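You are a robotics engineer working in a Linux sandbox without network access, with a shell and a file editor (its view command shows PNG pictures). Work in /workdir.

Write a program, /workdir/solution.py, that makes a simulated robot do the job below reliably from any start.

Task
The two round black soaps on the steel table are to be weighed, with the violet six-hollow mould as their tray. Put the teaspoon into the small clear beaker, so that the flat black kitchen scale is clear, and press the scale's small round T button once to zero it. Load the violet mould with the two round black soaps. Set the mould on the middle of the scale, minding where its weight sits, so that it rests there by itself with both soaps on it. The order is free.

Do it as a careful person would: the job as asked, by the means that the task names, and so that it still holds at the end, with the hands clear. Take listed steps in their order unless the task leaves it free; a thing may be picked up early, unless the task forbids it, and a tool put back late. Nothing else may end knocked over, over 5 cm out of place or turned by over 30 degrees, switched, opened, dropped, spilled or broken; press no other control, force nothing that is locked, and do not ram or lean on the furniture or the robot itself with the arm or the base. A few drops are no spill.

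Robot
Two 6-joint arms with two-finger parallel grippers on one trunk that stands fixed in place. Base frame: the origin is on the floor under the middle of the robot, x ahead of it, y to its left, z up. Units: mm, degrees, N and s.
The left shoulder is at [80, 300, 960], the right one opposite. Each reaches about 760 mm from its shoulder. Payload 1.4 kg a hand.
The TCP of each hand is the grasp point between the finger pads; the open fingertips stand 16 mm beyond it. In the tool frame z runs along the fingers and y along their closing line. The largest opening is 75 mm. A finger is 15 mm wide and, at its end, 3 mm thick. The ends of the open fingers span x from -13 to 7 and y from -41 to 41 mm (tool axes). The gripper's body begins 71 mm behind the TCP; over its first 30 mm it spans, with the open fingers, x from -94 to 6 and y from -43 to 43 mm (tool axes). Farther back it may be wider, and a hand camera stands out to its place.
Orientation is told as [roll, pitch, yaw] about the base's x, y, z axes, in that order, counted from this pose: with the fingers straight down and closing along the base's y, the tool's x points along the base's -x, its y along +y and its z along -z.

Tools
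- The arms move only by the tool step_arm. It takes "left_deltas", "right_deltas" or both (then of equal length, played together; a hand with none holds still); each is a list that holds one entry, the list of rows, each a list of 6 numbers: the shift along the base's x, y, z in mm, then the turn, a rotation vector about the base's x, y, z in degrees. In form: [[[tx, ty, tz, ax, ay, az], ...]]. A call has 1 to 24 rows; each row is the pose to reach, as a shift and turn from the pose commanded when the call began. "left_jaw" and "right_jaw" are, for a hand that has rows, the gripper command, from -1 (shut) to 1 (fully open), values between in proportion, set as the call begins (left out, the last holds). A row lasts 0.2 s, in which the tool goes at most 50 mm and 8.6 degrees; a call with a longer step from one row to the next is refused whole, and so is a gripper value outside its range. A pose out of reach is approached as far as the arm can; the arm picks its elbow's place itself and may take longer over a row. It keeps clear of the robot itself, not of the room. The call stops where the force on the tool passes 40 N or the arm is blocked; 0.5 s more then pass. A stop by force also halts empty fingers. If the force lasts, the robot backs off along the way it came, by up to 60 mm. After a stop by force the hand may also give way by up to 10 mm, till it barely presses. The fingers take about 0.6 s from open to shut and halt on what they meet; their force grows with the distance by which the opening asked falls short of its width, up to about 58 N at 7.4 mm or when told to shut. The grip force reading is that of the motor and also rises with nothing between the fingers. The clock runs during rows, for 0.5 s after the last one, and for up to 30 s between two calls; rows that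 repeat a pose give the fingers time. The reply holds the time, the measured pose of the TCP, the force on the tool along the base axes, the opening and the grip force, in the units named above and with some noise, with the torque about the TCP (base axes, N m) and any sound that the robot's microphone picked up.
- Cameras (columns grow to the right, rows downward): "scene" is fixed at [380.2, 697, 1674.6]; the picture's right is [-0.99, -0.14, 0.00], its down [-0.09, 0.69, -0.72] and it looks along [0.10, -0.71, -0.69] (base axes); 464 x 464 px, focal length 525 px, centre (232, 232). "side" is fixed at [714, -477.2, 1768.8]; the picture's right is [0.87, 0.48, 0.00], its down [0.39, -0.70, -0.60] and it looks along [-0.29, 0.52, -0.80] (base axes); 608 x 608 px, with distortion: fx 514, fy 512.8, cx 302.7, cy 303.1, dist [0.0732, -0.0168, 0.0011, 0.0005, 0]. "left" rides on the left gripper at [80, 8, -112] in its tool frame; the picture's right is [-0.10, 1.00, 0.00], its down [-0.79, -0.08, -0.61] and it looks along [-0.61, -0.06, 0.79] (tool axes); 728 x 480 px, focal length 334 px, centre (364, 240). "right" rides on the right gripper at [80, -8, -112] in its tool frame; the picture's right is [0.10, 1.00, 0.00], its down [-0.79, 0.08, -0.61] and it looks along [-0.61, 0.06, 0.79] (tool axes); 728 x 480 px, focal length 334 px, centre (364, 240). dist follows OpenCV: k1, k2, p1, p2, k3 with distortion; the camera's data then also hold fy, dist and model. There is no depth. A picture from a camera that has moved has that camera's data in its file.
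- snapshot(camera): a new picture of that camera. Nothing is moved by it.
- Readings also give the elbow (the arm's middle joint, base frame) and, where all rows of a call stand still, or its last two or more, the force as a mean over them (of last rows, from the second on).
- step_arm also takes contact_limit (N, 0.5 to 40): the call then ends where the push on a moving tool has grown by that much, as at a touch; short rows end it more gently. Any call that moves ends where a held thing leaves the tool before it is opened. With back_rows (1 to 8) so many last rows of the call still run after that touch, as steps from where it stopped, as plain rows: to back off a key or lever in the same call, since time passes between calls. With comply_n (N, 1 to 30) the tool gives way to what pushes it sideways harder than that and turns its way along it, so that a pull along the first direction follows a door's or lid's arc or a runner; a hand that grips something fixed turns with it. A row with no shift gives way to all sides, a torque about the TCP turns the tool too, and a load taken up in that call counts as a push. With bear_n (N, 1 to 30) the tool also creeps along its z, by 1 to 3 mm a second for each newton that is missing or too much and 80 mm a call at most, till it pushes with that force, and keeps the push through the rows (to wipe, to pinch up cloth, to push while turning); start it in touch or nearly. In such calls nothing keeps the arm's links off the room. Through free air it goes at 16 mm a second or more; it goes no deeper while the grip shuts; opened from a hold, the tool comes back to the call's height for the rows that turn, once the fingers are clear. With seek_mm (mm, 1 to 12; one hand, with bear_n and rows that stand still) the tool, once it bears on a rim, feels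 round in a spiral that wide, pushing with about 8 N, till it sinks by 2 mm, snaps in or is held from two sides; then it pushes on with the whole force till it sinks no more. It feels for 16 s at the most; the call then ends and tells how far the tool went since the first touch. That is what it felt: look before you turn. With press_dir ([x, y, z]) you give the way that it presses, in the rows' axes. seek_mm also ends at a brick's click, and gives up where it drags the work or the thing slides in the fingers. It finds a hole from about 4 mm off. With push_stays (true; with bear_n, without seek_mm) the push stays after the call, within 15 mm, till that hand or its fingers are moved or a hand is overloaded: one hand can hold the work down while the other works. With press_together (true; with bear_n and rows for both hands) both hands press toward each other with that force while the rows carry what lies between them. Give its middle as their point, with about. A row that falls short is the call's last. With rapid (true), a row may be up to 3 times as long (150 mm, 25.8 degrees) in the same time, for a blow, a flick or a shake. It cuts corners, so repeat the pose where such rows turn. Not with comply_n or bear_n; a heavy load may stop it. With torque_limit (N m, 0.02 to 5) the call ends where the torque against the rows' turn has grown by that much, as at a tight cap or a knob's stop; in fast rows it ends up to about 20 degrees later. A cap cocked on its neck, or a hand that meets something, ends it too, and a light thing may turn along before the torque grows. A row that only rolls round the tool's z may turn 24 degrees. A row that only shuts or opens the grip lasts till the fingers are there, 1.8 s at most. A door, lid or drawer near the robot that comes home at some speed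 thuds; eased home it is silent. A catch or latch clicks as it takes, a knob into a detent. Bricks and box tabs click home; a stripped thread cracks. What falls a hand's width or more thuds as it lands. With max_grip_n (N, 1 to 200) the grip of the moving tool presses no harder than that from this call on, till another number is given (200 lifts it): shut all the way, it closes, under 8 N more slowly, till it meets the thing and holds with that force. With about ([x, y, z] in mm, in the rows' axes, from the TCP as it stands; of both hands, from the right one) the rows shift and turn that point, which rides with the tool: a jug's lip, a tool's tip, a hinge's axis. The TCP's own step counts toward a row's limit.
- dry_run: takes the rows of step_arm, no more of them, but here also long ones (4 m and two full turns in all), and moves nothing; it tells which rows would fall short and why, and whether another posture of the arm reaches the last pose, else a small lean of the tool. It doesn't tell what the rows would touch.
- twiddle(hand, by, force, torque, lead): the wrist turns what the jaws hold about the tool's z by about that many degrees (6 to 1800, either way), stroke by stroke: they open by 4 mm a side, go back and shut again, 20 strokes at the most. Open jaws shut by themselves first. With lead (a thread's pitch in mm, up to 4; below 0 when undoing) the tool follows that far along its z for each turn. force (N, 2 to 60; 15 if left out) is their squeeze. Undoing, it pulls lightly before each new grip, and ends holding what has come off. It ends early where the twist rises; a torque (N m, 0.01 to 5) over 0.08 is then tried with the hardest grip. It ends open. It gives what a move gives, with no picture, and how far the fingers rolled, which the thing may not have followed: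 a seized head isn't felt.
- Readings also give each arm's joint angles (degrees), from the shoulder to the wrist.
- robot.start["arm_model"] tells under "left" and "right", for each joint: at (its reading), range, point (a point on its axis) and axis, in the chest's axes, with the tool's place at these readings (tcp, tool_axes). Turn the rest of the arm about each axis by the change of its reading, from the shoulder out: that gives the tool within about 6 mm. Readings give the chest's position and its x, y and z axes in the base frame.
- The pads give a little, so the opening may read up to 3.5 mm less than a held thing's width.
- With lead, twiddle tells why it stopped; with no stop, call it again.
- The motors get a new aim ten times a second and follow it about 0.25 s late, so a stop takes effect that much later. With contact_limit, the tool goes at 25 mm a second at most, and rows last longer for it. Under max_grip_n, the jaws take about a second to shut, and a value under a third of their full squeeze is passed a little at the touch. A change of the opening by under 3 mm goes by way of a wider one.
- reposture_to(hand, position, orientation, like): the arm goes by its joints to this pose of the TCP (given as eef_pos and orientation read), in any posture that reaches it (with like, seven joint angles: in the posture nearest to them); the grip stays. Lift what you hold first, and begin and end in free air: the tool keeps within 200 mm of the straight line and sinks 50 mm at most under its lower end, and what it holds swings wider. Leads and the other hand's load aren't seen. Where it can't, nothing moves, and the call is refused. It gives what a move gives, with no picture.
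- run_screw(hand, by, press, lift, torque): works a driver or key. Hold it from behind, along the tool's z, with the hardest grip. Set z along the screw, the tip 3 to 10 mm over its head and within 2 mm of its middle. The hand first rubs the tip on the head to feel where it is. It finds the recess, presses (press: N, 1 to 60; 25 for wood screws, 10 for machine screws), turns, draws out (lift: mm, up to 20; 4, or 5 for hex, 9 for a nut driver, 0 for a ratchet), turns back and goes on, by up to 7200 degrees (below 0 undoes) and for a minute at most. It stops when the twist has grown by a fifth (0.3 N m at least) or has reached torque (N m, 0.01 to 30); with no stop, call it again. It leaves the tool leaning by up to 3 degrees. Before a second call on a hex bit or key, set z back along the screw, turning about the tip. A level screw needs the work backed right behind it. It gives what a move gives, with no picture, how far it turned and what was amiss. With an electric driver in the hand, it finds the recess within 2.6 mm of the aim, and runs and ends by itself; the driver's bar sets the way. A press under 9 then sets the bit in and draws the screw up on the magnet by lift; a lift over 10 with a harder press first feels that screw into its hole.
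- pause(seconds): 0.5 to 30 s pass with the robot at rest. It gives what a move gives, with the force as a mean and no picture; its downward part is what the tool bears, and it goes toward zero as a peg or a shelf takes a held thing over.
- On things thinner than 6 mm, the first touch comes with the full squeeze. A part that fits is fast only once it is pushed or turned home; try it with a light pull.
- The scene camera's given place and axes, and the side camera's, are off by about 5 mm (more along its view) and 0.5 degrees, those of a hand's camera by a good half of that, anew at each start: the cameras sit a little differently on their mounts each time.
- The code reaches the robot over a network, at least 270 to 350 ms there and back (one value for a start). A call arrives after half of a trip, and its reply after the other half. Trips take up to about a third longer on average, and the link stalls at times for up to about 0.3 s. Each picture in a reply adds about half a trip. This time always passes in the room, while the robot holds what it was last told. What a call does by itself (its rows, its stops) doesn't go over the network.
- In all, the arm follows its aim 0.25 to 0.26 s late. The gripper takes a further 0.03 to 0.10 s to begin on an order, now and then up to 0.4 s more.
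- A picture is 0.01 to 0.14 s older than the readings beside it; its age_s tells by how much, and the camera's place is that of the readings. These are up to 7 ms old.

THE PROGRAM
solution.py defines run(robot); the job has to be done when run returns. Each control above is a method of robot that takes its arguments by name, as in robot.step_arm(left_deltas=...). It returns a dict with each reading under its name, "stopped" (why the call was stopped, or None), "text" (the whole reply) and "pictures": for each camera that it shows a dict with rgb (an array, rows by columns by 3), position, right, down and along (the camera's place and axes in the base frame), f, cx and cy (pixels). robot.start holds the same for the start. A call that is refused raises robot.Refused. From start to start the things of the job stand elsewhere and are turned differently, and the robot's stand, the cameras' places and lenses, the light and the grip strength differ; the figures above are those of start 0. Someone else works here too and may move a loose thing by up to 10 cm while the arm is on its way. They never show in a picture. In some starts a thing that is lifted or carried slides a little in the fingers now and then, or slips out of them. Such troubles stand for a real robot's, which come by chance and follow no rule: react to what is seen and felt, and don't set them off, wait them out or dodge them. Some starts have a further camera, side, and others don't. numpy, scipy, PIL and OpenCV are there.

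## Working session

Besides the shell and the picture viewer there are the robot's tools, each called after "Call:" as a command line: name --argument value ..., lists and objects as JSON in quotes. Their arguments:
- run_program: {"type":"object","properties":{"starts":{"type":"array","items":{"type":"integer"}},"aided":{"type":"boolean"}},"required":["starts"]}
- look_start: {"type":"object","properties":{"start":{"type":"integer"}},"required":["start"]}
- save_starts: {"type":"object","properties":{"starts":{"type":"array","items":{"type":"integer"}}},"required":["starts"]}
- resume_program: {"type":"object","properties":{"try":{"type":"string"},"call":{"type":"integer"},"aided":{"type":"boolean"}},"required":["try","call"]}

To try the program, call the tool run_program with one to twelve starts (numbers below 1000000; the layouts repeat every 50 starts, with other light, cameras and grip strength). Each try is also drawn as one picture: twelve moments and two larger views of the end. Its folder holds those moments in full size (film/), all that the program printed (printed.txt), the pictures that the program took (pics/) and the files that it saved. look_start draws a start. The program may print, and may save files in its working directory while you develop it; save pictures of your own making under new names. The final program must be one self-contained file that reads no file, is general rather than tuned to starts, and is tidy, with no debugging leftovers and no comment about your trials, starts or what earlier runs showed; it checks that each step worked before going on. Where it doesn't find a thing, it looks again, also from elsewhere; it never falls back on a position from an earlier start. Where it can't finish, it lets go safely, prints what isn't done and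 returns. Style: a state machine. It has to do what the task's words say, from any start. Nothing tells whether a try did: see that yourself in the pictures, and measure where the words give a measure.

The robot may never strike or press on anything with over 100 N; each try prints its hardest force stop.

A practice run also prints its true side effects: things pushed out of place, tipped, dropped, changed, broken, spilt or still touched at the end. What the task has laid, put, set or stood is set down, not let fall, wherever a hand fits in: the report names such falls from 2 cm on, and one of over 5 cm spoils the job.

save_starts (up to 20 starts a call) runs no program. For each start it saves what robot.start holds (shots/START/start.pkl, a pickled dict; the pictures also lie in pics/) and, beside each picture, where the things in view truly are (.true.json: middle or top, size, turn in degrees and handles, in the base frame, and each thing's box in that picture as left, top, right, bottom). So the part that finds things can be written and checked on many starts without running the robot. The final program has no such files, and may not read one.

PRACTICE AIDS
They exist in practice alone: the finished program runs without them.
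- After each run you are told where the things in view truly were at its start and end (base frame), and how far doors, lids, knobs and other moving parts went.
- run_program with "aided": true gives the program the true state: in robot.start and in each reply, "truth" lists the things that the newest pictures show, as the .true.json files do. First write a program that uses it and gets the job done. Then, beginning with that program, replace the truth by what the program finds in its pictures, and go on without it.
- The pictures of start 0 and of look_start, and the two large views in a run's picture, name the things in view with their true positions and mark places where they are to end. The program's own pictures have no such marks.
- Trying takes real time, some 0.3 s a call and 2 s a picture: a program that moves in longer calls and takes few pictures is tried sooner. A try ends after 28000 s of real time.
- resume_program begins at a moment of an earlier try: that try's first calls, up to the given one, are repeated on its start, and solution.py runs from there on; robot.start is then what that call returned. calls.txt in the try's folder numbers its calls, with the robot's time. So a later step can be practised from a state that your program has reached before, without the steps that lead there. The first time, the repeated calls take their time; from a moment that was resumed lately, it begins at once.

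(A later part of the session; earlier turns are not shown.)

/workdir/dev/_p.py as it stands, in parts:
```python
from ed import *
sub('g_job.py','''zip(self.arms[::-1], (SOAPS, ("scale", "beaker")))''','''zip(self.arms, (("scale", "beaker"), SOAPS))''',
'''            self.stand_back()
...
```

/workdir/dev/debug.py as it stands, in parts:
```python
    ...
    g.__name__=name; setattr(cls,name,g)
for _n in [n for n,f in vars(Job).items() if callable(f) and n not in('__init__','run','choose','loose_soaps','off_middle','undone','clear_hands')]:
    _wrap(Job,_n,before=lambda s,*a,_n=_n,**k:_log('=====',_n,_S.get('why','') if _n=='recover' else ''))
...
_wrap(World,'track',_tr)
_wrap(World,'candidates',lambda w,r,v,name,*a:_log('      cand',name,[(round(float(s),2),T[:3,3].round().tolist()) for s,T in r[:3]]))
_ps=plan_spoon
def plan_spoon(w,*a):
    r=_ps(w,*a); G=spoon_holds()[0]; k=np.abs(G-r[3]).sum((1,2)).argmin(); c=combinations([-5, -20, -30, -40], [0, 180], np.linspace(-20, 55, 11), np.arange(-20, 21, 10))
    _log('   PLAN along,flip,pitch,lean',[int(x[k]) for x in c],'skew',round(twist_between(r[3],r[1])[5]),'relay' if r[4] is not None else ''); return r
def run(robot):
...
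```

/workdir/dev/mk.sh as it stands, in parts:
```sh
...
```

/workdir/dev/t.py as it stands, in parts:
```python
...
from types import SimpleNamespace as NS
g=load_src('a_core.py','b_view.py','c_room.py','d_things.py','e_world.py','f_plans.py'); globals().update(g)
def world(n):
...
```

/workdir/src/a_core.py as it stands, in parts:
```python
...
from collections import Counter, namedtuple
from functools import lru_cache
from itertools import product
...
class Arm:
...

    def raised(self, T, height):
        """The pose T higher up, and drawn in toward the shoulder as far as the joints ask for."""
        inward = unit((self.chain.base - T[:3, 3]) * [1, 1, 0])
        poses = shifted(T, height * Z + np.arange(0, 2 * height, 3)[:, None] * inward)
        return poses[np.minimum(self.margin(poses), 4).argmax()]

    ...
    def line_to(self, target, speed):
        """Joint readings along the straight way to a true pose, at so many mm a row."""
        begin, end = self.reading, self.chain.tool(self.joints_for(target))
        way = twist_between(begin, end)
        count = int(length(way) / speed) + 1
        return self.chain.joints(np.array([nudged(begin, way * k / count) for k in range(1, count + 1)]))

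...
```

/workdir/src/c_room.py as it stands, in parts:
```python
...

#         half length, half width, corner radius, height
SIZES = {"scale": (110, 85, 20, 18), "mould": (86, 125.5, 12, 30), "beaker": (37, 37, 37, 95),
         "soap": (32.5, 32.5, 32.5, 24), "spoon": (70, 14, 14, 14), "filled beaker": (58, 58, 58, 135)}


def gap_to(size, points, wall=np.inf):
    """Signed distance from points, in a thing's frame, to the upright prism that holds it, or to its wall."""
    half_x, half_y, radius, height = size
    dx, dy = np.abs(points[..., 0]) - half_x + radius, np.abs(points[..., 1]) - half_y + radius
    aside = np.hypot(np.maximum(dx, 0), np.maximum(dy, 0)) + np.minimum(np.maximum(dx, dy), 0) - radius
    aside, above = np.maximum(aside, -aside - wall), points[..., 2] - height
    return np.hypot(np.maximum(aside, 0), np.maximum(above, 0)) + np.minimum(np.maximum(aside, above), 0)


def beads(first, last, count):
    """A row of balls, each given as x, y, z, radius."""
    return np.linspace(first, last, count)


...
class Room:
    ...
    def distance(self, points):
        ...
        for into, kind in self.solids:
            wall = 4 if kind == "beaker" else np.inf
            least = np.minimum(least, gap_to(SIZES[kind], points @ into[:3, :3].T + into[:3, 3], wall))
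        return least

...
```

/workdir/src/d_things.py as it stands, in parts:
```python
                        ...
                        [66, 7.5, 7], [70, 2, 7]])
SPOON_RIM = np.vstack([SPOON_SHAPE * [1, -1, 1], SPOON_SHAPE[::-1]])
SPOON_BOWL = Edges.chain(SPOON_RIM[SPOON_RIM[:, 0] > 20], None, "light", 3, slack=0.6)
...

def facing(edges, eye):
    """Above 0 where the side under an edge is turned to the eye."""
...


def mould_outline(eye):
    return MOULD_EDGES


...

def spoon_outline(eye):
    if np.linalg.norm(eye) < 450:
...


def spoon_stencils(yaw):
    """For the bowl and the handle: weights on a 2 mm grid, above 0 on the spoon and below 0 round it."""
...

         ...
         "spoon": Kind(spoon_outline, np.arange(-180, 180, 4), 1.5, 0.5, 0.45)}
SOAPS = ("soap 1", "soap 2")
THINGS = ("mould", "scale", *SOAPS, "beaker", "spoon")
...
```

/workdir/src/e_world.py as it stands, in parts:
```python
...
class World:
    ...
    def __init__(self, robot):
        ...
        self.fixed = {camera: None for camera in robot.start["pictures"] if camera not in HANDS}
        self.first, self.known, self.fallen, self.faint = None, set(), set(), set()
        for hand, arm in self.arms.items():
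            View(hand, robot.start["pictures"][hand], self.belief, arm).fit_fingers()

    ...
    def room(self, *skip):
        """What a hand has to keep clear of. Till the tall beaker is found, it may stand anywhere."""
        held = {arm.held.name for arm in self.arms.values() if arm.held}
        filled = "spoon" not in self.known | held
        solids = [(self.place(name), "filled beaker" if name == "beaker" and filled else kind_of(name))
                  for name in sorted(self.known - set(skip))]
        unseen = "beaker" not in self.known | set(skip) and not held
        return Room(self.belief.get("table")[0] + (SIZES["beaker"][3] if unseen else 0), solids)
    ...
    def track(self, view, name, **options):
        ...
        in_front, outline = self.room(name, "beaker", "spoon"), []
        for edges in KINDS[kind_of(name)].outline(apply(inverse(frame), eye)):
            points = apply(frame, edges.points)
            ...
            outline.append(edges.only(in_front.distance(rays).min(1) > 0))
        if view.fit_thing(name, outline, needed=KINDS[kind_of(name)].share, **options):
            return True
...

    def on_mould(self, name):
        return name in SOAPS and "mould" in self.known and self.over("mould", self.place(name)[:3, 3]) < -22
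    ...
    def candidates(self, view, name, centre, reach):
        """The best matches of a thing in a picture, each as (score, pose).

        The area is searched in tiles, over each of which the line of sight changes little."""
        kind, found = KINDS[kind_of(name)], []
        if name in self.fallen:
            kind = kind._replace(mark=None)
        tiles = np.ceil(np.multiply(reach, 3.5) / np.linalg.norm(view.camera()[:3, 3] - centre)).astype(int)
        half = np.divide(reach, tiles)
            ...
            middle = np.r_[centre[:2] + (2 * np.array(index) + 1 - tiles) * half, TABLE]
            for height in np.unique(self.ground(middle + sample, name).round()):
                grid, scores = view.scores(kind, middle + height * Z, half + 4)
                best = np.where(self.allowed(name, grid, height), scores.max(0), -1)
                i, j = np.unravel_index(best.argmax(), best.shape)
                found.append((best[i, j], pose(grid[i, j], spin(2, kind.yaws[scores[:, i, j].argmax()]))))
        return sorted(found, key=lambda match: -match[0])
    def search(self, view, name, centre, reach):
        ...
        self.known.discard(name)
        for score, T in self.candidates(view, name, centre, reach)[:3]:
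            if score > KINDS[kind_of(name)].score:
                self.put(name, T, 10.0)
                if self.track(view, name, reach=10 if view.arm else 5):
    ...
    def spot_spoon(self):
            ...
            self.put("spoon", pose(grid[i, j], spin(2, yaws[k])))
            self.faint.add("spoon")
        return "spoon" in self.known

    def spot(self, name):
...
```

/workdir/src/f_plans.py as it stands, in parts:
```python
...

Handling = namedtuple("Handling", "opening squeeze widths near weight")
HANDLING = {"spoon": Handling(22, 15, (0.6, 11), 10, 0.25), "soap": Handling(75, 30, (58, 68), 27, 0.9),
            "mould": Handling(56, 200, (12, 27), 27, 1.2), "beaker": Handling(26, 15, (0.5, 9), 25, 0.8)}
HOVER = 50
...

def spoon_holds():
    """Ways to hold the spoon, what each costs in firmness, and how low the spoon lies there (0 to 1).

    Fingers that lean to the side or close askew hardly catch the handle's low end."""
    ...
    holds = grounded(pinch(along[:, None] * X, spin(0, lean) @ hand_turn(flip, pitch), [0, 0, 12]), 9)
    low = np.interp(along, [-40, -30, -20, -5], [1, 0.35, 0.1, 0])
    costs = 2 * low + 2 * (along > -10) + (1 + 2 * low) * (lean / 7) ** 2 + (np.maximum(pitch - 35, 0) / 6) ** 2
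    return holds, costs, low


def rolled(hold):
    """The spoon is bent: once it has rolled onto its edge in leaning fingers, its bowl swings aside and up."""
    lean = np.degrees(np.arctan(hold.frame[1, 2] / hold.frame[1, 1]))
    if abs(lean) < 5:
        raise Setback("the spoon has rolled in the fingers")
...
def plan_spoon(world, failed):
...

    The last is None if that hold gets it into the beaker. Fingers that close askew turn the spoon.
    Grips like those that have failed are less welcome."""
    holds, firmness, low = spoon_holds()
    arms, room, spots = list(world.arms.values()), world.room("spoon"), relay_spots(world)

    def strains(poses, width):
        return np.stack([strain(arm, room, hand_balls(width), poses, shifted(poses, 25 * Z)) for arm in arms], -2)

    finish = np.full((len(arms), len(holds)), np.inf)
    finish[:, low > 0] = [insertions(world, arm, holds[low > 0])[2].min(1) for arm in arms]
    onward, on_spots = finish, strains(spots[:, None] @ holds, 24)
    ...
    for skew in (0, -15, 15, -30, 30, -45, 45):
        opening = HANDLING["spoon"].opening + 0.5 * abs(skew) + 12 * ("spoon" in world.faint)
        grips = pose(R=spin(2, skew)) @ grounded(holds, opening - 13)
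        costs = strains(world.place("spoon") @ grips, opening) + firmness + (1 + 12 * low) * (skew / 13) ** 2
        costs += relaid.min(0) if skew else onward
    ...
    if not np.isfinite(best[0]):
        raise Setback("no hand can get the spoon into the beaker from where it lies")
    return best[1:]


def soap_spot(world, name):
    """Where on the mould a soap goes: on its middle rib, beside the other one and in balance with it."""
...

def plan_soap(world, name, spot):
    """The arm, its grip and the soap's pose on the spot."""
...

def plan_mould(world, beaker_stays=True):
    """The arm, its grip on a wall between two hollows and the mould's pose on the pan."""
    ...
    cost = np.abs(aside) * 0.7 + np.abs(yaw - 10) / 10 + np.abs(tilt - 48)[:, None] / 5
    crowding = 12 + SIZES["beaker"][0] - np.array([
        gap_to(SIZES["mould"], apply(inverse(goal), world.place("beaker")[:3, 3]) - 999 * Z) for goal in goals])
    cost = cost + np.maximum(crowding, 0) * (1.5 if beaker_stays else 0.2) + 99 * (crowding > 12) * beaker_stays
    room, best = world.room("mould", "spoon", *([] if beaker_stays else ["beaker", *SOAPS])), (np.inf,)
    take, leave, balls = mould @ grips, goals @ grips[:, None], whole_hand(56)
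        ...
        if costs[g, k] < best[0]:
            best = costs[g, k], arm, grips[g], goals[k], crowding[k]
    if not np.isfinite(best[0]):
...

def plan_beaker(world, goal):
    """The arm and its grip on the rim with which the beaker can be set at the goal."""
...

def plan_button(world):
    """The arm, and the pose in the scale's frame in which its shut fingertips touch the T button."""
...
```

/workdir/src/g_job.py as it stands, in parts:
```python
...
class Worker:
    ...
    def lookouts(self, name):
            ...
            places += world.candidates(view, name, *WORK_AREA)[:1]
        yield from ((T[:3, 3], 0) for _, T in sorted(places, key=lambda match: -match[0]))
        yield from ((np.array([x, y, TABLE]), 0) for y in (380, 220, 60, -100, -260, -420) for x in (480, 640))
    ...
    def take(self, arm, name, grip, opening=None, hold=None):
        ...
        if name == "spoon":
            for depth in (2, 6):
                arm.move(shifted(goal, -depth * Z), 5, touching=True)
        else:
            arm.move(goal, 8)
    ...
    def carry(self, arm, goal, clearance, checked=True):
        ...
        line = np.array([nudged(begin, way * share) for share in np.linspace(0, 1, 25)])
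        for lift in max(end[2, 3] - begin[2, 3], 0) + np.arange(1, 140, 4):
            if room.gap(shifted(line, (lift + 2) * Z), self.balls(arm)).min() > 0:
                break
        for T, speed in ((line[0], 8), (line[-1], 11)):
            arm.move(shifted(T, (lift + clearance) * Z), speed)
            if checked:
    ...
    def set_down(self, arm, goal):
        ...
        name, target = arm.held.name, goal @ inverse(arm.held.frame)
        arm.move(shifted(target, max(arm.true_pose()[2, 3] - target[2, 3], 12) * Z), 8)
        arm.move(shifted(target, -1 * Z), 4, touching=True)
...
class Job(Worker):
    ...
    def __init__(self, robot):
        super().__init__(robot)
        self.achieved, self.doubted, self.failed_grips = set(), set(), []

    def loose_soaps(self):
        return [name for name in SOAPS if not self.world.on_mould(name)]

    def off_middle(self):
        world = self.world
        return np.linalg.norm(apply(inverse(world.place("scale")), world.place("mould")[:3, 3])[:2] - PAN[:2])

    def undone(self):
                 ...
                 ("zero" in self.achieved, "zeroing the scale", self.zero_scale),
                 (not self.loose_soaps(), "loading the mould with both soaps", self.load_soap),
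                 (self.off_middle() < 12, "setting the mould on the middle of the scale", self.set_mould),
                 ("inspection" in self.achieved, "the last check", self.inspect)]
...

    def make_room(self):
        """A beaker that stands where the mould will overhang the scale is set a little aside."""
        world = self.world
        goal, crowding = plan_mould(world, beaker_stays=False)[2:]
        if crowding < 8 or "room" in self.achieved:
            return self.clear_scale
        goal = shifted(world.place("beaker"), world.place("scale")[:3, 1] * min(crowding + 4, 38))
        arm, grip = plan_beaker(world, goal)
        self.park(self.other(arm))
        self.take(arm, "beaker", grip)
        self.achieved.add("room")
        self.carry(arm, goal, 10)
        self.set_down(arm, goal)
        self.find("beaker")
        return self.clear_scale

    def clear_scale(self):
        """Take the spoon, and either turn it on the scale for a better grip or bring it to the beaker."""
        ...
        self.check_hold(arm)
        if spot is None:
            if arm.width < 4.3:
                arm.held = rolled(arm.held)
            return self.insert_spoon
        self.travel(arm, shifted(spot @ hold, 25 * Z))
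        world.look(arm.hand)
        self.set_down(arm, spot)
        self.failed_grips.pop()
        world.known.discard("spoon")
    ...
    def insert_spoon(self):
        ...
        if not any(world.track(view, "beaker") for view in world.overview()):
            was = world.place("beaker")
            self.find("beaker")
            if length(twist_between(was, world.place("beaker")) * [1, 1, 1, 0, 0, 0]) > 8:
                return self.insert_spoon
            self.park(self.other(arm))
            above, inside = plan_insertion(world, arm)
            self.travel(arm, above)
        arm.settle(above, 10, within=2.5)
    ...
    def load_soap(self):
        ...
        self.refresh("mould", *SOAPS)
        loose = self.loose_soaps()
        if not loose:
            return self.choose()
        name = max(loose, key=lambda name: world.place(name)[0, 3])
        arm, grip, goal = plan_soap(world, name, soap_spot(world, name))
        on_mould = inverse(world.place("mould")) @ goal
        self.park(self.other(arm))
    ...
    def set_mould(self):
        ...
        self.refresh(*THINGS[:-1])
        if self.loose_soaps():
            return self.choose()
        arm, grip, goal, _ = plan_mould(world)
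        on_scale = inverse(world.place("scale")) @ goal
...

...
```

```bash
cd /workdir/dev; ./p <<'E'
sub('a_core.py','''    def raised(self, T, height):
        """The pose T higher up, and drawn in toward the shoulder as far as the joints ask for."""''','''    def raised(self, T, height, margin=4.0):
        """The pose T higher up, and drawn in toward the shoulder as far as the joints ask for."""''',
'np.minimum(self.margin(poses), 4)','np.minimum(self.margin(poses), margin)',
'''        begin, end = self.reading, self.chain.tool(self.joints_for(target))
        way = twist_between(begin, end)
''','''        begin, end = self.reading, self.joints_for(target)
        if self.chain.margin(end) < -4:
            raise Setback(f"the {self.hand} hand does not reach that far")
        way = twist_between(begin, self.chain.tool(end))
''')
between('c_room.py','#         half length','def beads(','''#         half length, half width, corner radius, height
SIZES = {"scale": (110, 85, 20, 18), "mould": (86, 125.5, 12, 30), "beaker": (37, 37, 37, 95),
         "soap": (32.5, 32.5, 32.5, 24), "spoon": (70, 14, 14, 14), "handle": (58, 58, 58, 135)}
HOLLOWED = {"beaker": {"wall": 4}, "handle": {"floor": 90}}


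def gap_to(size, points, wall=np.inf, floor=-np.inf):
    """Signed distance from points, in a thing's frame, to the upright prism that holds it, or to its wall."""
    half_x, half_y, radius, height = size
    dx, dy = np.abs(points[..., 0]) - half_x + radius, np.abs(points[..., 1]) - half_y + radius
    aside = np.hypot(np.maximum(dx, 0), np.maximum(dy, 0)) + np.minimum(np.maximum(dx, dy), 0) - radius
    aside, above = np.maximum(aside, -aside - wall), np.maximum(points[..., 2] - height, floor - points[..., 2])
    return np.hypot(np.maximum(aside, 0), np.maximum(above, 0)) + np.minimum(np.maximum(aside, above), 0)


''')
sub('c_room.py','''            wall = 4 if kind == "beaker" else np.inf
            least = np.minimum(least, gap_to(SIZES[kind], points @ into[:3, :3].T + into[:3, 3], wall))
''','''            inside = points @ into[:3, :3].T + into[:3, 3]
            least = np.minimum(least, gap_to(SIZES[kind], inside, **HOLLOWED.get(kind, {})))
''')
between('d_things.py','SPOON_RIM = ','def facing(','''OVERTURNED_SPOON_SHAPE = np.c_[SPOON_SHAPE[:, :2], 16 - SPOON_SHAPE @ [0.07, 0, 1]]


''')
between('d_things.py','def facing(','def mould_outline','')
between('d_things.py','def spoon_outline','def spoon_stencils','''def spoon_outline(eye, shape=SPOON_SHAPE):
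    rim = np.vstack([shape * [1, -1, 1], shape[::-1]])
    return [Edges.chain(rim, None, "light", 3, slack=0.6 + 1.5 * (1 - unit(eye)[2]) ** 2)]


''')
sub('d_things.py','''SOAPS = (''','''OVERTURNED = {"soap": KINDS["soap"]._replace(mark=None),
              "spoon": KINDS["spoon"]._replace(outline=partial(spoon_outline, shape=OVERTURNED_SPOON_SHAPE))}
SOAPS = (''')
sub('a_core.py','from functools import lru_cache','from functools import lru_cache, partial')
sub('e_world.py','''        self.first, self.known, self.fallen, self.faint = None, set(), set(), set()
''','''        self.first, self.known, self.fallen, self.faint = None, set(), set(), set()
        self.looks = {name: KINDS[kind_of(name)] for name in THINGS}
''',
'''        held = {arm.held.name for arm in self.arms.values() if arm.held}
        filled = "spoon" not in self.known | held
        solids = [(self.place(name), "filled beaker" if name == "beaker" and filled else kind_of(name))
                  for name in sorted(self.known - set(skip))]
''','''        held = {arm.held.name for arm in self.arms.values() if arm.held}
        solids = [(self.place(name), kind_of(name)) for name in sorted(self.known - set(skip))]
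        if "spoon" not in self.known | held:
            solids += [(frame, "handle") for frame, kind in solids if kind == "beaker"]
''',
'''        """What a hand has to keep clear of. Till the tall beaker is found, it may stand anywhere."""''',
'''        """What a hand has to keep clear of.

        Till the tall beaker is found it may stand anywhere, and a spoon that is not elsewhere may stick out of it."""''',
'for edges in KINDS[kind_of(name)].outline(apply(inverse(frame), eye)):','for edges in self.looks[name].outline(apply(inverse(frame), eye)):',
'needed=KINDS[kind_of(name)].share','needed=self.looks[name].share',
'''        """The best matches of a thing in a picture, each as (score, pose).
''','''        """The best matches of a thing in a picture, each as (score, pose, looks).
''',
'''        kind, found = KINDS[kind_of(name)], []
        if name in self.fallen:
            kind = kind._replace(mark=None)
''','''        sides, found = [KINDS[kind_of(name)]], []
        if name in self.fallen and kind_of(name) in OVERTURNED:
            sides.append(OVERTURNED[kind_of(name)])
''',
'''            for height in np.unique(self.ground(middle + sample, name).round()):
''','''            for height, kind in product(np.unique(self.ground(middle + sample, name).round()), sides):
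''',
'''kind.yaws[scores[:, i, j].argmax()]))))''','''kind.yaws[scores[:, i, j].argmax()])), kind))''',
'''        for score, T in self.candidates(view, name, centre, reach)[:3]:
            if score > KINDS[kind_of(name)].score:
''','''        for score, T, kind in self.candidates(view, name, centre, reach)[:3 + 3 * (name in self.fallen)]:
            if score > kind.score:
                self.looks[name] = kind
''',
'''            self.faint.add("spoon")
''','''            self.faint.add("spoon")
            self.looks["spoon"] = KINDS["spoon"]
''',
'''    def on_mould(self, name):''','''    def overturned(self, name):
        return self.looks[name] is not KINDS[kind_of(name)]

    def on_mould(self, name):''')
sub('g_job.py','for _, T in sorted(places','for _, T, _ in sorted(places')
sub('dev/debug.py','for s,T in r[:3]','for s,T,_ in r[:3]',"'relay' if r[4] is not None else ''","'relay' if r[4] is not None else '','over' if w.overturned('spoon') else ''",'G=spoon_holds()[0]','G=spoon_holds(False)[0]')
sub('f_plans.py','''"opening squeeze widths near weight")
HANDLING = {"spoon": Handling(22, 15, (0.6, 11), 10, 0.25), "soap": Handling(75, 30, (58, 68), 27, 0.9),
            "mould": Handling(56, 200, (12, 27), 27, 1.2), "beaker": Handling(26, 15, (0.5, 9), 25, 0.8)}''',
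'''"opening squeeze widths near weight climb")
HANDLING = {"spoon": Handling(26, 15, (0.6, 11), 10, 0.25, 0), "soap": Handling(75, 30, (58, 68), 27, 0.9, 140),
            "mould": Handling(56, 200, (12, 27), 27, 1.2, 0), "beaker": Handling(26, 15, (0.5, 9), 25, 0.8, 0)}''',
'''def spoon_holds():''','''def spoon_holds(overturned):''',
'''    low = np.interp(along, [-40, -30, -20, -5], [1, 0.35, 0.1, 0])
    costs = 2 * low + 2 * (along > -10) + (1 + 2 * low) * (lean / 7) ** 2 + (np.maximum(pitch - 35, 0) / 6) ** 2
    return holds, costs, low
''','''    low = np.interp(along, [-40, -30, -20, -5], [0, 0, 0, 0.2] if overturned else [1, 0.35, 0.1, 0])
    costs = 2 * low + 2 * (along > -10) + (1 + 2 * low) * (lean / 7) ** 2 + (np.maximum(pitch - 35, 0) / 6) ** 2
    return holds, costs, low, along < -10
''',
'''    """Ways to hold the spoon, what each costs in firmness, and how low the spoon lies there (0 to 1).
''','''    """Ways to hold the spoon, their costs in firmness, how low it lies there (0 to 1), and which are on its handle.
''',
'''def rolled(hold):''','''def rolled(hold, overturned):''',
'''    if abs(lean) < 5:''','''    if abs(lean) < 5 or overturned:''',
'''    holds, firmness, low = spoon_holds()
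    arms, room, spots = list(world.arms.values()), world.room("spoon"), relay_spots(world)

    def strains(poses, width):
        return np.stack([strain(arm, room, hand_balls(width), poses, shifted(poses, 25 * Z)) for arm in arms], -2)
''','''    holds, firmness, low, on_handle = spoon_holds(world.overturned("spoon"))
    arms, room, spots = list(world.arms.values()), world.room("spoon"), relay_spots(world)
    glass = Room(-np.inf, [(world.place("beaker"), "beaker")])

    def strains(poses, width):
        costs = np.stack([strain(arm, room, hand_balls(width), poses, shifted(poses, 25 * Z)) for arm in arms], -2)
        near = np.isfinite(costs).any(-2)
        gaps = np.full(near.shape, np.inf)
        gaps[near] = np.min([glass.gap(shifted(poses[near], up * Z), whole_hand(width)) for up in (0, 15, 30)], 0)
        return costs + np.maximum(18 - gaps[..., None, :], 0) ** 2 / 4
''',
'''    finish[:, low > 0] = [insertions(world, arm, holds[low > 0])[2].min(1) for arm in arms]''',
'''    finish[:, on_handle] = [insertions(world, arm, holds[on_handle])[2].min(1) for arm in arms]''',
'''        opening = HANDLING["spoon"].opening + 0.5 * abs(skew) + 12 * ("spoon" in world.faint)
        grips = pose(R=spin(2, skew)) @ grounded(holds, opening - 13)
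''','''        opening = HANDLING["spoon"].opening + 10 * ("spoon" in world.faint)
        toward_upper_finger = 0.7 * (opening - 8) * holds[:, 2, 1, None] * holds[:, :3, 1]
        opening += 0.4 * abs(skew)
        grips = pose(R=spin(2, skew)) @ grounded(shifted(holds, toward_upper_finger), opening)
''',
'''    The last is None if that hold gets it into the beaker. Fingers that close askew turn the spoon.
''','''    The last is None if that hold gets it into the beaker. Fingers that close askew turn the spoon.
    Of leaning fingers the lower one starts nearer to it, as the upper one would pass over it.
''')
between('f_plans.py','def soap_spot(','def plan_soap(','''def on_tray(world, name):
    """Where a soap is in the mould's frame, with x pointing away from the robot."""
    mould = world.place("mould")
    return apply(inverse(mould @ facing_robot(mould)), world.place(name)[:3, 3])


def stray_soaps(world):
    """The soaps that do not lie near a crossing of the mould's middle rib, where two are in balance."""
    places = {name: on_tray(world, name) for name in SOAPS}
    return [name for name, (x, y, _) in places.items() if np.hypot(x - 10, abs(y) - 39.5) > 22]


def soap_spot(world, name):
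    """How well a soap can be placed on the mould's middle rib, beside the other one, and where."""
    mould = world.place("mould") @ facing_robot(world.place("mould"))
    other = SOAPS[1 - SOAPS.index(name)]
    there = on_tray(world, other)
    if not world.on_mould(other):
        there = np.array([10, np.copysign(39.5, there[1]), 30])
    spots = np.linspace([10, -79, 30], [10, 79, 30], 17)
    crowding = np.maximum(77 - np.linalg.norm((spots - there)[:, :2], axis=1), 0)
    costs = 10 * crowding + 0.4 * np.abs(spots[:, 1] + there[1]) + np.abs(np.abs(spots[:, 1]) - 39.5)
    return costs.min(), apply(mould, spots[costs.argmin()])


''')
sub('g_job.py','''            for depth in (2, 6):
                arm.move(shifted(goal, -depth * Z), 5, touching=True)
''','''            arm.move(shifted(goal, -3 * Z), 5, touching=True)
            sinking = abs(goal[2, 1]) * (arm.width - 9) / 2
            arm.move(shifted(goal, -(5 + sinking) * Z), 5, touching=True, jaw=18, max_grip_n=how.squeeze)
''',
'''        for lift in max(end[2, 3] - begin[2, 3], 0) + np.arange(1, 140, 4):
''','''        for lift in max(end[2, 3] - begin[2, 3], 0) + np.arange(1, HANDLING[kind_of(arm.held.name)].climb + 2, 4):
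''',
'''            arm.move(shifted(T, (lift + clearance) * Z), speed)''','''            arm.move(arm.raised(T, lift + clearance, 0), speed)''',
'''        arm.move(shifted(target, max(arm.true_pose()[2, 3] - target[2, 3], 12) * Z), 8)''','''        arm.move(arm.raised(target, max(arm.true_pose()[2, 3] - target[2, 3], 12), 0), 8)''',
'''    def loose_soaps(self):
        return [name for name in SOAPS if not self.world.on_mould(name)]

    def off_middle(self):
        world = self.world
        return np.linalg.norm(apply(inverse(world.place("scale")), world.place("mould")[:3, 3])[:2] - PAN[:2])
''','''    def mould_is_set(self):
        there = apply(inverse(self.world.place("scale")), self.world.place("mould")[:3, 3])
        return self.mould_spot is not None and np.linalg.norm((there - self.mould_spot)[:2]) < 14
''',
'''self.achieved, self.doubted, self.failed_grips = set(), set(), []''','''self.achieved, self.doubted, self.failed_grips, self.mould_spot = set(), set(), [], None''',
'''(not self.loose_soaps(), "loading''','''(not stray_soaps(self.world), "loading''',
'''(self.off_middle() < 12, "setting''','''(self.mould_is_set(), "setting''',
'''        if not self.loose_soaps() and self.off_middle() < 12:''','''        if self.mould_is_set() and not stray_soaps(self.world):''',
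'''        loose = self.loose_soaps()
        if not loose:
            return self.choose()
        name = max(loose, key=lambda name: world.place(name)[0, 3])
        arm, grip, goal = plan_soap(world, name, soap_spot(world, name))
''','''        spots = {name: soap_spot(world, name) for name in stray_soaps(world)}
        if not spots:
            return self.choose()
        name = min(spots, key=lambda name: spots[name][0] - world.place(name)[0, 3] / 100)
        arm, grip, goal = plan_soap(world, name, spots[name][1])
''',
'''        if self.loose_soaps():
            return self.choose()
''','''        if stray_soaps(world):
            return self.choose()
''',
'''        self.take(arm, "mould", grip)
''','''        self.take(arm, "mould", grip)
        self.mould_spot = None
''',
'''            world.put(name, goal @ T)
        return self.inspect''','''            world.put(name, goal @ T)
        self.mould_spot = on_scale[:3, 3]
        return self.inspect''',
'''        if spot is None:
            if arm.width < 4.3:
                arm.held = rolled(arm.held)
            return self.insert_spoon
''','''        if arm.width < 4.3:
            world.fallen.add("spoon")
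            if spot is None:
                arm.held = rolled(arm.held, world.overturned("spoon"))
        if spot is None:
            return self.insert_spoon
''')
sub('dev/debug.py',"'loose_soaps','off_middle'","'mould_is_set'")
E
cat t.py; grep -n "SPOON_RIM\|SPOON_BOWL" ../src/*.py
```

```text
built
from lib import *; import time
from types import SimpleNamespace as NS
g=load_src('a_core.py','b_view.py','c_room.py','d_things.py','e_world.py','f_plans.py'); globals().update(g)
def world(n):
    w=World(NS(start=start(n))); T=truth(n); P=lambda t,y=0: pose([*t['centre'][:2],900],spin(2,y))
    w.put('scale',P(T['scale'][0])); w.put('mould',P(T['mould'][0])); w.put('beaker',P(T['beaker'][0])); w.put('spoon',P(T['teaspoon'][0],T['teaspoon'][0]['yaw']))
    for k,t in enumerate(sorted(T['soap'],key=lambda t:-t['centre'][0])): w.put(SOAPS[k],P(t))
    return w
tl=lambda T: int(round(np.degrees(np.arccos(-T[2,2]))))
if __name__=='__main__':
  for n in (ALL[int(sys.argv[1])::2] if len(sys.argv)==2 else map(int,sys.argv[1:])):
    w=world(n); t0=time.time(); o=[str(n)]
    try:
        a,G,goal,cr=plan_mould(w,False); o.append('CROWD'*int(cr>8)); cr>8 and w.put('beaker',shifted(w.place('beaker'),min(cr+4,38)*Y))
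        for k in range(5):
            a,G0,_,G,S=plan_spoon(w,[]); sk=twist_between(G,G0)[5]; c=combinations([0,2,3,4], [0,1], np.linspace(-20, 55, 11), np.arange(-20, 21, 10)); j=np.abs(spoon_holds()[0]-G).sum((1,2)).argmin(); o.append(f'{a.hand[0]}{c[0][j]}{"BA"[c[1][j]]}{c[2][j]:.0f}'+(f',{c[3][j]}' if c[3][j] else '')+(f's{sk:.0f}' if abs(sk)>1 else ''))
            if S is None: break
            w.put('spoon',S)
    except Setback as e: o.append(str(e))
    print(*o,end=' ;; ',flush=True)
```

```bash
cd /workdir/dev; sed -i 's/spoon_holds()\[0\]/spoon_holds(False)[0]/' t.py; cat > t5.py <<'E'
from t import *
exec(open('/workdir/src/f_plans.py').read().replace('''        raise Setback("no hand can get the spoon into the beaker from where it lies")
    return best[1:]''','''        return (999,)
    return best'''),g)
def desc(r):
    if r[0]==999: return 'NONE'
    c0,a,G0,_,G,S=r; sk=twist_between(G,G0)[5]; c=combinations([5,20,30,40], [0,1], np.linspace(-20, 55, 11), np.arange(-20, 21, 10)); j=np.abs(spoon_holds(False)[0]-G).sum((1,2)).argmin()
    return f'{c0:.0f}:{c[0][j]}{"BA"[c[1][j]]}{c[2][j]:.0f}'+(f',{c[3][j]}' if c[3][j] else '')+(f's{sk:.0f}' if abs(sk)>1 else '')
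for n in ALL[int(sys.argv[1])::2]:
    w=world(n); rs=np.random.RandomState(n); B=w.place('beaker'); S=w.place('scale')[:3,3]; o=f'{n} '+desc(g['plan_spoon'](w,[]))
    while 1:
        p=S+(B[:3,3]-S)*rs.uniform(.55,1.2)+np.r_[rs.randn(2)*45,0]; T=pose(p,spin(2,rs.uniform(0,360))); sp=apply(T,np.linspace([-70,0,0],[70,0,0],9))
        if w.over('beaker',sp).min()>-6 and w.over('scale',p)>15: break
    w.put('spoon',T); w.faint.add('spoon'); o+=f" | d{w.over('beaker',p)+37:.0f} x{p[0]:.0f} "+desc(g['plan_spoon'](w,[]))
    w.put('beaker',shifted(B,40*unit((B[:3,3]-p)*[1,1,0]))); print(o,'>',desc(g['plan_spoon'](w,[])),end=' ;; ',flush=True)
E
time (python3 t5.py 0 > /tmp/a.txt 2>&1 & python3 t5.py 1 > /tmp/b.txt 2>&1; wait); cat /tmp/a.txt /tmp/b.txt
```

```text
0 3:20A-20,-10 | d63 x608 100:40A32,20 > 23:40A40 ;; 2 26:5A32,-20 | d66 x474 6:30A2,-10 > 3:40A10 ;; 4 4:40B40 | d67 x580 10:40A-20,-10 > 3:20A-20,-10 ;; 6 25:20A48 | d81 x548 24:40A18,-10 > 14:30A18,-10 ;; 8 5:40B40 | d81 x505 3:40B32 > 6:40B32 ;; 10 35:20A40,10 | d66 x583 39:5B-20,10s-15 > 25:5B25,10s15 ;; 12 3:20A-20,10 | d67 x519 36:5A48,10s30 > 16:30A18,-10 ;; 14 12:20B32 | d70 x705 NONE > NONE ;; 17 15:20A2,20 | d92 x578 28:20A25,10s-15 > 27:5A25,-20s-15 ;; 19 24:20A40,10 | d79 x490 1:30B40 > 2:30B40 ;; 21 3:40B32 | d42 x527 68:40B48,-10s15 > 10:30B40,10 ;; 23 46:5A48,10s-30 | d64 x751 NONE > NONE ;; 25 16:20A-12,-20 | d86 x544 2:40A-20 > 0:20A-20 ;; 27 33:30A40,-20 | d37 x547 200:40A-20s-30 > 44:20B40,-10s-15 ;; 29 3:20A-20,-10 | d85 x571 34:5B2,20 > 10:20B32,-10 ;; 31 21:20A40 | d71 x490 4:40A10 > 3:40A10 ;; 33 38:20A48 | d142 x460 2:30A2 > 2:30A2 ;; 35 1:30B40 | d74 x395 0:20A-12 > 0:20A-12 ;; 37 22:20A40 | d56 x580 50:5A48s-45 > 23:20A32,10 ;; 39 3:40B32 | d130 x409 21:20A32 > 5:20A2 ;; 41 15:20A-20,20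 | d85 x557 3:40B32 > 3:40B32 ;; 43 21:40B40,-10 | d94 x582 10:20A-12,-20 > 10:20A-12,-20 ;; 45 28:20B48,10s15 | d98 x537 7:40B32 > 13:40B40 ;; 47 7:40B32 | d82 x683 NONE > 53:20B48,-20s-30 ;; 49 50:5A40,20s-45 | d46 x591 151:5B18,20s-30 > 45:5B2,20s-45 ;; 1 26:5A40,10s-15 | d74 x439 1:30B40 > 4:30B40 ;; 3 26:20A32,10 | d48 x430 73:5A48s-45 > 38:5A2,20s15 ;; 5 2:30B40 | d69 x489 28:5B-5,10s-30 > 14:20B32,20 ;; 7 7:20B40,10 | d191 x518 3:40B32 > 2:30B32 ;; 9 13:20A10,10 | d208 x378 2:40A-20 > 2:40A-20 ;; 11 2:40B32 | d111 x605 2:40B32 > 3:40B32 ;; 13 13:20A-5,20 | d88 x598 66:5B-20,20 > 12:20A-5,20 ;; 15 3:40B32 | d74 x559 9:30A2,-10 > 9:30A2,-10 ;; 18 16:20B40 | d47 x649 NONE > NONE ;; 20 3:40B32 | d68 x535 39:5A48s-45 > 19:30A18,10 ;; 22 3:40B32 | d139 x429 3:40B32 > 7:40A-20 ;; 24 11:40B25 | d115 x659 25:5B40,10s30 > 12:30B40,10 ;; 26 52:20B48,-20s-30 | d69 x733 NONE > NONE ;; 28 17:20A40 | d57 x552 1:30A-20 > 1:30A-20 ;; 30 26:30A-12,-20 | d92 x600 3:20A-20,-10 > 3:20A-20,-10 ;; 32 30:5B2,20s30 | d81 x689 51:20B48,10s30 > 19:20B40,10s15 ;; 34 10:20A-20,20 | d79 x502 29:5B-20s30 > 16:30A18,-10 ;; 36 16:20A32 | d57 x380 9:40A-12 > 0:20A-20 ;; 38 11:20A-5,20 | d98 x452 1:30B40 > 1:30B40 ;; 40 2:30B32 | d58 x588 66:40A-5,20s15 > 20:20A2,20 ;; 42 5:20A-20,10 | d68 x580 1:20A-20 > 1:20A-20 ;; 44 35:5B40,20s45 | d138 x487 5:40B32 > 13:40B40 ;; 46 19:40B32 | d74 x607 17:20A2,20 > 17:20A2,20 ;; 48 1:30B40 | d40 x456 17:40A2,10 > 3:40A10 ;; 
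real	4m50.528s
user	8m52.526s
sys	0m30.323s
```

```bash
cd /workdir/dev; cat > t6.py <<'E'
from t import *
o=[]
for n in ALL:
    T=truth(n); B=np.array(T['beaker'][0]['centre']); L=[]
    for k,ts in T.items():
        for t in ts:
            if k in('beaker','teaspoon','scale','pan','button','mould','soap','table') or 'centre' not in t or 'size' not in t: continue
            if not 895<t['centre'][2]<1100: continue
            s=np.array(t['size'])/2; p=(B-t['centre'])@spin(2,t.get('yaw',0)); L.append((round(float(np.hypot(*np.maximum(np.abs(p[:2])-s[:2],0))-35)),k,round(float(heading(np.array(t['centre'])-B)))))
    L.sort(); 
    if L and L[0][0]<90: o.append(f'{n}:{L[0]}')
print(len(o),*o)
E
python3 t6.py | tr -d "' "
```

```text
49:(68,goggles,50)28:(69,goggles,59)41:(73,goggles,43)46:(65,goggles,39)
```

```bash
cd /workdir/dev; ./p <<'E'
sub('f_plans.py','''def plan_mould(world, beaker_stays=True):''','''def crowding(mould, beakers):
    """By how much a beaker at each of these places lacks 12 mm of room beside the mould."""
    return np.maximum(12 + SIZES["beaker"][0] - gap_to(SIZES["mould"], apply(inverse(mould), beakers) - 999 * Z), 0)


def plan_mould(world, beaker_stays=True):''',
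'''    crowding = 12 + SIZES["beaker"][0] - np.array([
        gap_to(SIZES["mould"], apply(inverse(goal), world.place("beaker")[:3, 3]) - 999 * Z) for goal in goals])
    cost = cost + np.maximum(crowding, 0) * (1.5 if beaker_stays else 0.2) + 99 * (crowding > 12) * beaker_stays
''','''    lack = crowding(goals, world.place("beaker")[:3, 3])
    cost = cost + (1.5 * lack + 99 * (lack > 12) if beaker_stays else 0.2 * lack)
''','goals[k], crowding[k]','goals[k]')
between('f_plans.py','def plan_beaker(','def plan_button(','''def beaker_spot(world, leeway):
    """A better pose close by for a beaker that is in the way of the mould or of a fallen spoon, else None."""
    beaker = world.place("beaker")
    shifts = np.vstack([ring(0 * Z, radius)[:-1:4] for radius in np.arange(0, leeway + 1, 5)])
    spots = beaker[:3, 3] + shifts
    costs = 0.2 * np.linalg.norm(shifts, axis=1) + 0.5 * np.maximum(spots[:, 0] - 640, 0)
    costs += 3 * crowding(plan_mould(world, beaker_stays=False)[2], spots)
    costs += 3 * np.maximum(35 - world.over("scale", spots), 0)
    if "spoon" in world.known & world.fallen:
        costs += np.maximum(110 - np.linalg.norm((spots - world.place("spoon")[:3, 3])[:, :2], axis=1), 0)
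    return shifted(beaker, shifts[costs.argmin()]) if costs.min() < costs[0] - 18 else None


def plan_beaker(world, goal):
    """The arm and its grip on the rim with which the beaker can be set at the goal, if there are any."""
    side, turned, tilt = combinations([-1, 1], np.arange(-60, 61, 10), np.arange(10, 46, 5))
    frame, best = world.place("beaker"), (np.inf, None, None)
    for arm in world.arms.values():
        toward = heading(frame[:3, 3] - arm.chain.base) - heading(frame[:3, 0]) + turned
        grips = pinch(spin(2, toward) @ Y * 33.5 * side[:, None] + 84 * Z, hand_turn(toward, tilt), [-2, 0, 8])
        costs = np.abs(turned) / 30 + tilt / 8 + strain(
            arm, world.room("beaker"), whole_hand(26), frame @ grips, shifted(frame @ grips, HOVER * Z), goal @ grips)
        if costs.min() < best[0]:
            best = costs.min(), arm, grips[costs.argmin()]
    return best[1:]


''')
between('g_job.py','    def make_room(','    def clear_scale(','''    def make_room(self):
        """A beaker that is in the way is set aside, by no more than the leeway in all."""
        world = self.world
        goal = beaker_spot(world, self.leeway)
        arm, grip = (None, None) if goal is None else plan_beaker(world, goal)
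        if arm:
            self.park(self.other(arm))
            self.take(arm, "beaker", grip)
            self.leeway -= np.linalg.norm((goal - arm.held.origin)[:2, 3])
            self.carry(arm, goal, 10)
            self.set_down(arm, goal)
            self.find("beaker")
        return self.clear_scale

''')
sub('g_job.py','''self.achieved, self.doubted, self.failed_grips, self.mould_spot = set(), set(), [], None''','''self.achieved, self.doubted, self.failed_grips = set(), set(), []
        self.leeway, self.mould_spot = 40.0, None''',
'arm, grip, goal, _ = plan_mould(world)','arm, grip, goal = plan_mould(world)',
'''            was = world.place("beaker")
            self.find("beaker")
            if length(twist_between(was, world.place("beaker")) * [1, 1, 1, 0, 0, 0]) > 8:
                return self.insert_spoon
''','''            was = world.place("beaker")
            self.find("beaker")
            if np.linalg.norm((world.place("beaker") - was)[:2, 3]) > 8:
                if beaker_spot(world, self.leeway) is not None:
                    raise Setback("the beaker has been moved to where the mould is to go")
                return self.insert_spoon
''')
sub('f_plans.py','np.arange(0, leeway + 1, 5)','np.arange(0, max(leeway, 0) + 1, 5)')
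sub('dev/t.py',"""a,G,goal,cr=plan_mould(w,False); o.append('CROWD'*int(cr>8)); cr>8 and w.put('beaker',shifted(w.place('beaker'),min(cr+4,38)*Y))""","""B=beaker_spot(w,40)
        if B is not None: o.append(f'CROWD{(B-w.place("beaker"))[:2,3]}'); assert plan_beaker(w,B)[0]; w.put('beaker',B)""")
E
cat > exp_grip.py <<'E'
import random
def run(robot):
    J=Job(_R(robot)); w=J.world; J.rise(); J.survey(); J.seek_spoon(); arm=w.arms['left']; rs=random.Random(int(w.place('spoon')[0,3]*1000))
    HANDLING['spoon']=HANDLING['spoon']._replace(widths=(-1,30))
    def tr(): J.world.robot.snapshot(camera='scene'); t=_truth('spoon',np.zeros(3)); return t or (J.world.robot.snapshot(camera='side') and _truth('spoon',np.zeros(3)))
    home=w.place('scale')[:3,3]+[10,0,18]; R=open('res.txt','w'); trace=[]
    _wrap(Arm,'step',lambda s,r,*a,**k:trace.append((s.true_pose(),s.width)))
    for n in range(30):
        try:
            bias=[0,.7,1.2][n%3]
            for _ in range(400):
                al,flip,pitch,lean=rs.choice([-40,-30,-30,-20]),rs.choice([0,180]),rs.choice([10,20,30,40,50]),rs.choice([-20,-20,-10,10,20,20])
                h=grounded(pinch(al*X,spin(0,lean)@hand_turn(flip,pitch),[0,0,12])[None],9); g=grounded(shifted(h,bias*18*h[:,2,1,None]*h[:,:3,1]),26); T=w.place('spoon')@g
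                if strain(arm,w.room('spoon'),hand_balls(26),T,shifted(T,25*Z))[0]<7: break
            else: break
            t0=tr(); J.take(arm,'spoon',g[0],26,h[0]); w0=arm.width
            (A,_),(B,_),(C,_)=trace[-3:]; up=unit(A[:3,1]*[1,1,0])*np.sign(A[2,1]); mv=[round(float(x),1) for x in((B-A)[:3,3]@up,(B-A)[2,3],(C-B)[:3,3]@up,(C-B)[2,3])]
            e=round(float((apply(w.place('spoon'),al*X)-apply(A,[0,0,14]))@up),1)
            def rel():
                t=tr(); T=arm.true_pose()@arm.held.frame
                return f"off {((np.array(t['centre'])-apply(T,[0,0,7]))@T[:3,:3]).round()} dyaw {wrap(t['yaw']-heading(T[:3,0])):.0f} tilt {t.get('tilt')}" if t else '?'
            st=arm.follow(arm.line_to(arm.raised(arm.true_pose(),30),10)); a=rel()
            print(bias,al,flip,pitch,lean,'was',t0 and t0.get('tilt'),'w',w0,arm.width,'e',e,'mv',mv,a,'LEFT' if st else '',file=R,flush=True)
            if st or arm.width<.3: J.put_back(arm); J.lift_off(arm)
            else:
                o=arm.held.origin; goal=pose(home,spin(2,rs.uniform(-25,25))@o[:3,:3]); T=goal@inverse(arm.held.frame)
                if arm.margin(T)>4 and arm.margin(shifted(T,30*Z))>2: J.travel(arm,shifted(T,25*Z)); J.set_down(arm,goal)
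                else: J.set_down(arm,o)
            w.fallen.add('spoon'); w.known.discard('spoon'); J.seek_spoon()
            if 'spoon' not in w.known: break
        except Setback as e:
            print('  x',e,file=R,flush=True); J.doubted={'spoon'}
            try: J.recover(); J.seek_spoon()
            except Setback: break
    _log('end')
E
./mk.sh dev/debug.py dev/exp_grip.py; python3 t.py 49 26 32 47
```

```text
built
49 CROWD[ 5.2 19.3] l0B40,20s45 l2A-12,10 ;; 26 l2B48,-20s-30 l2A-20,-20 ;; 32 l0B2,20s30 l2A-20 ;; 47 l4B32 ;; 
```

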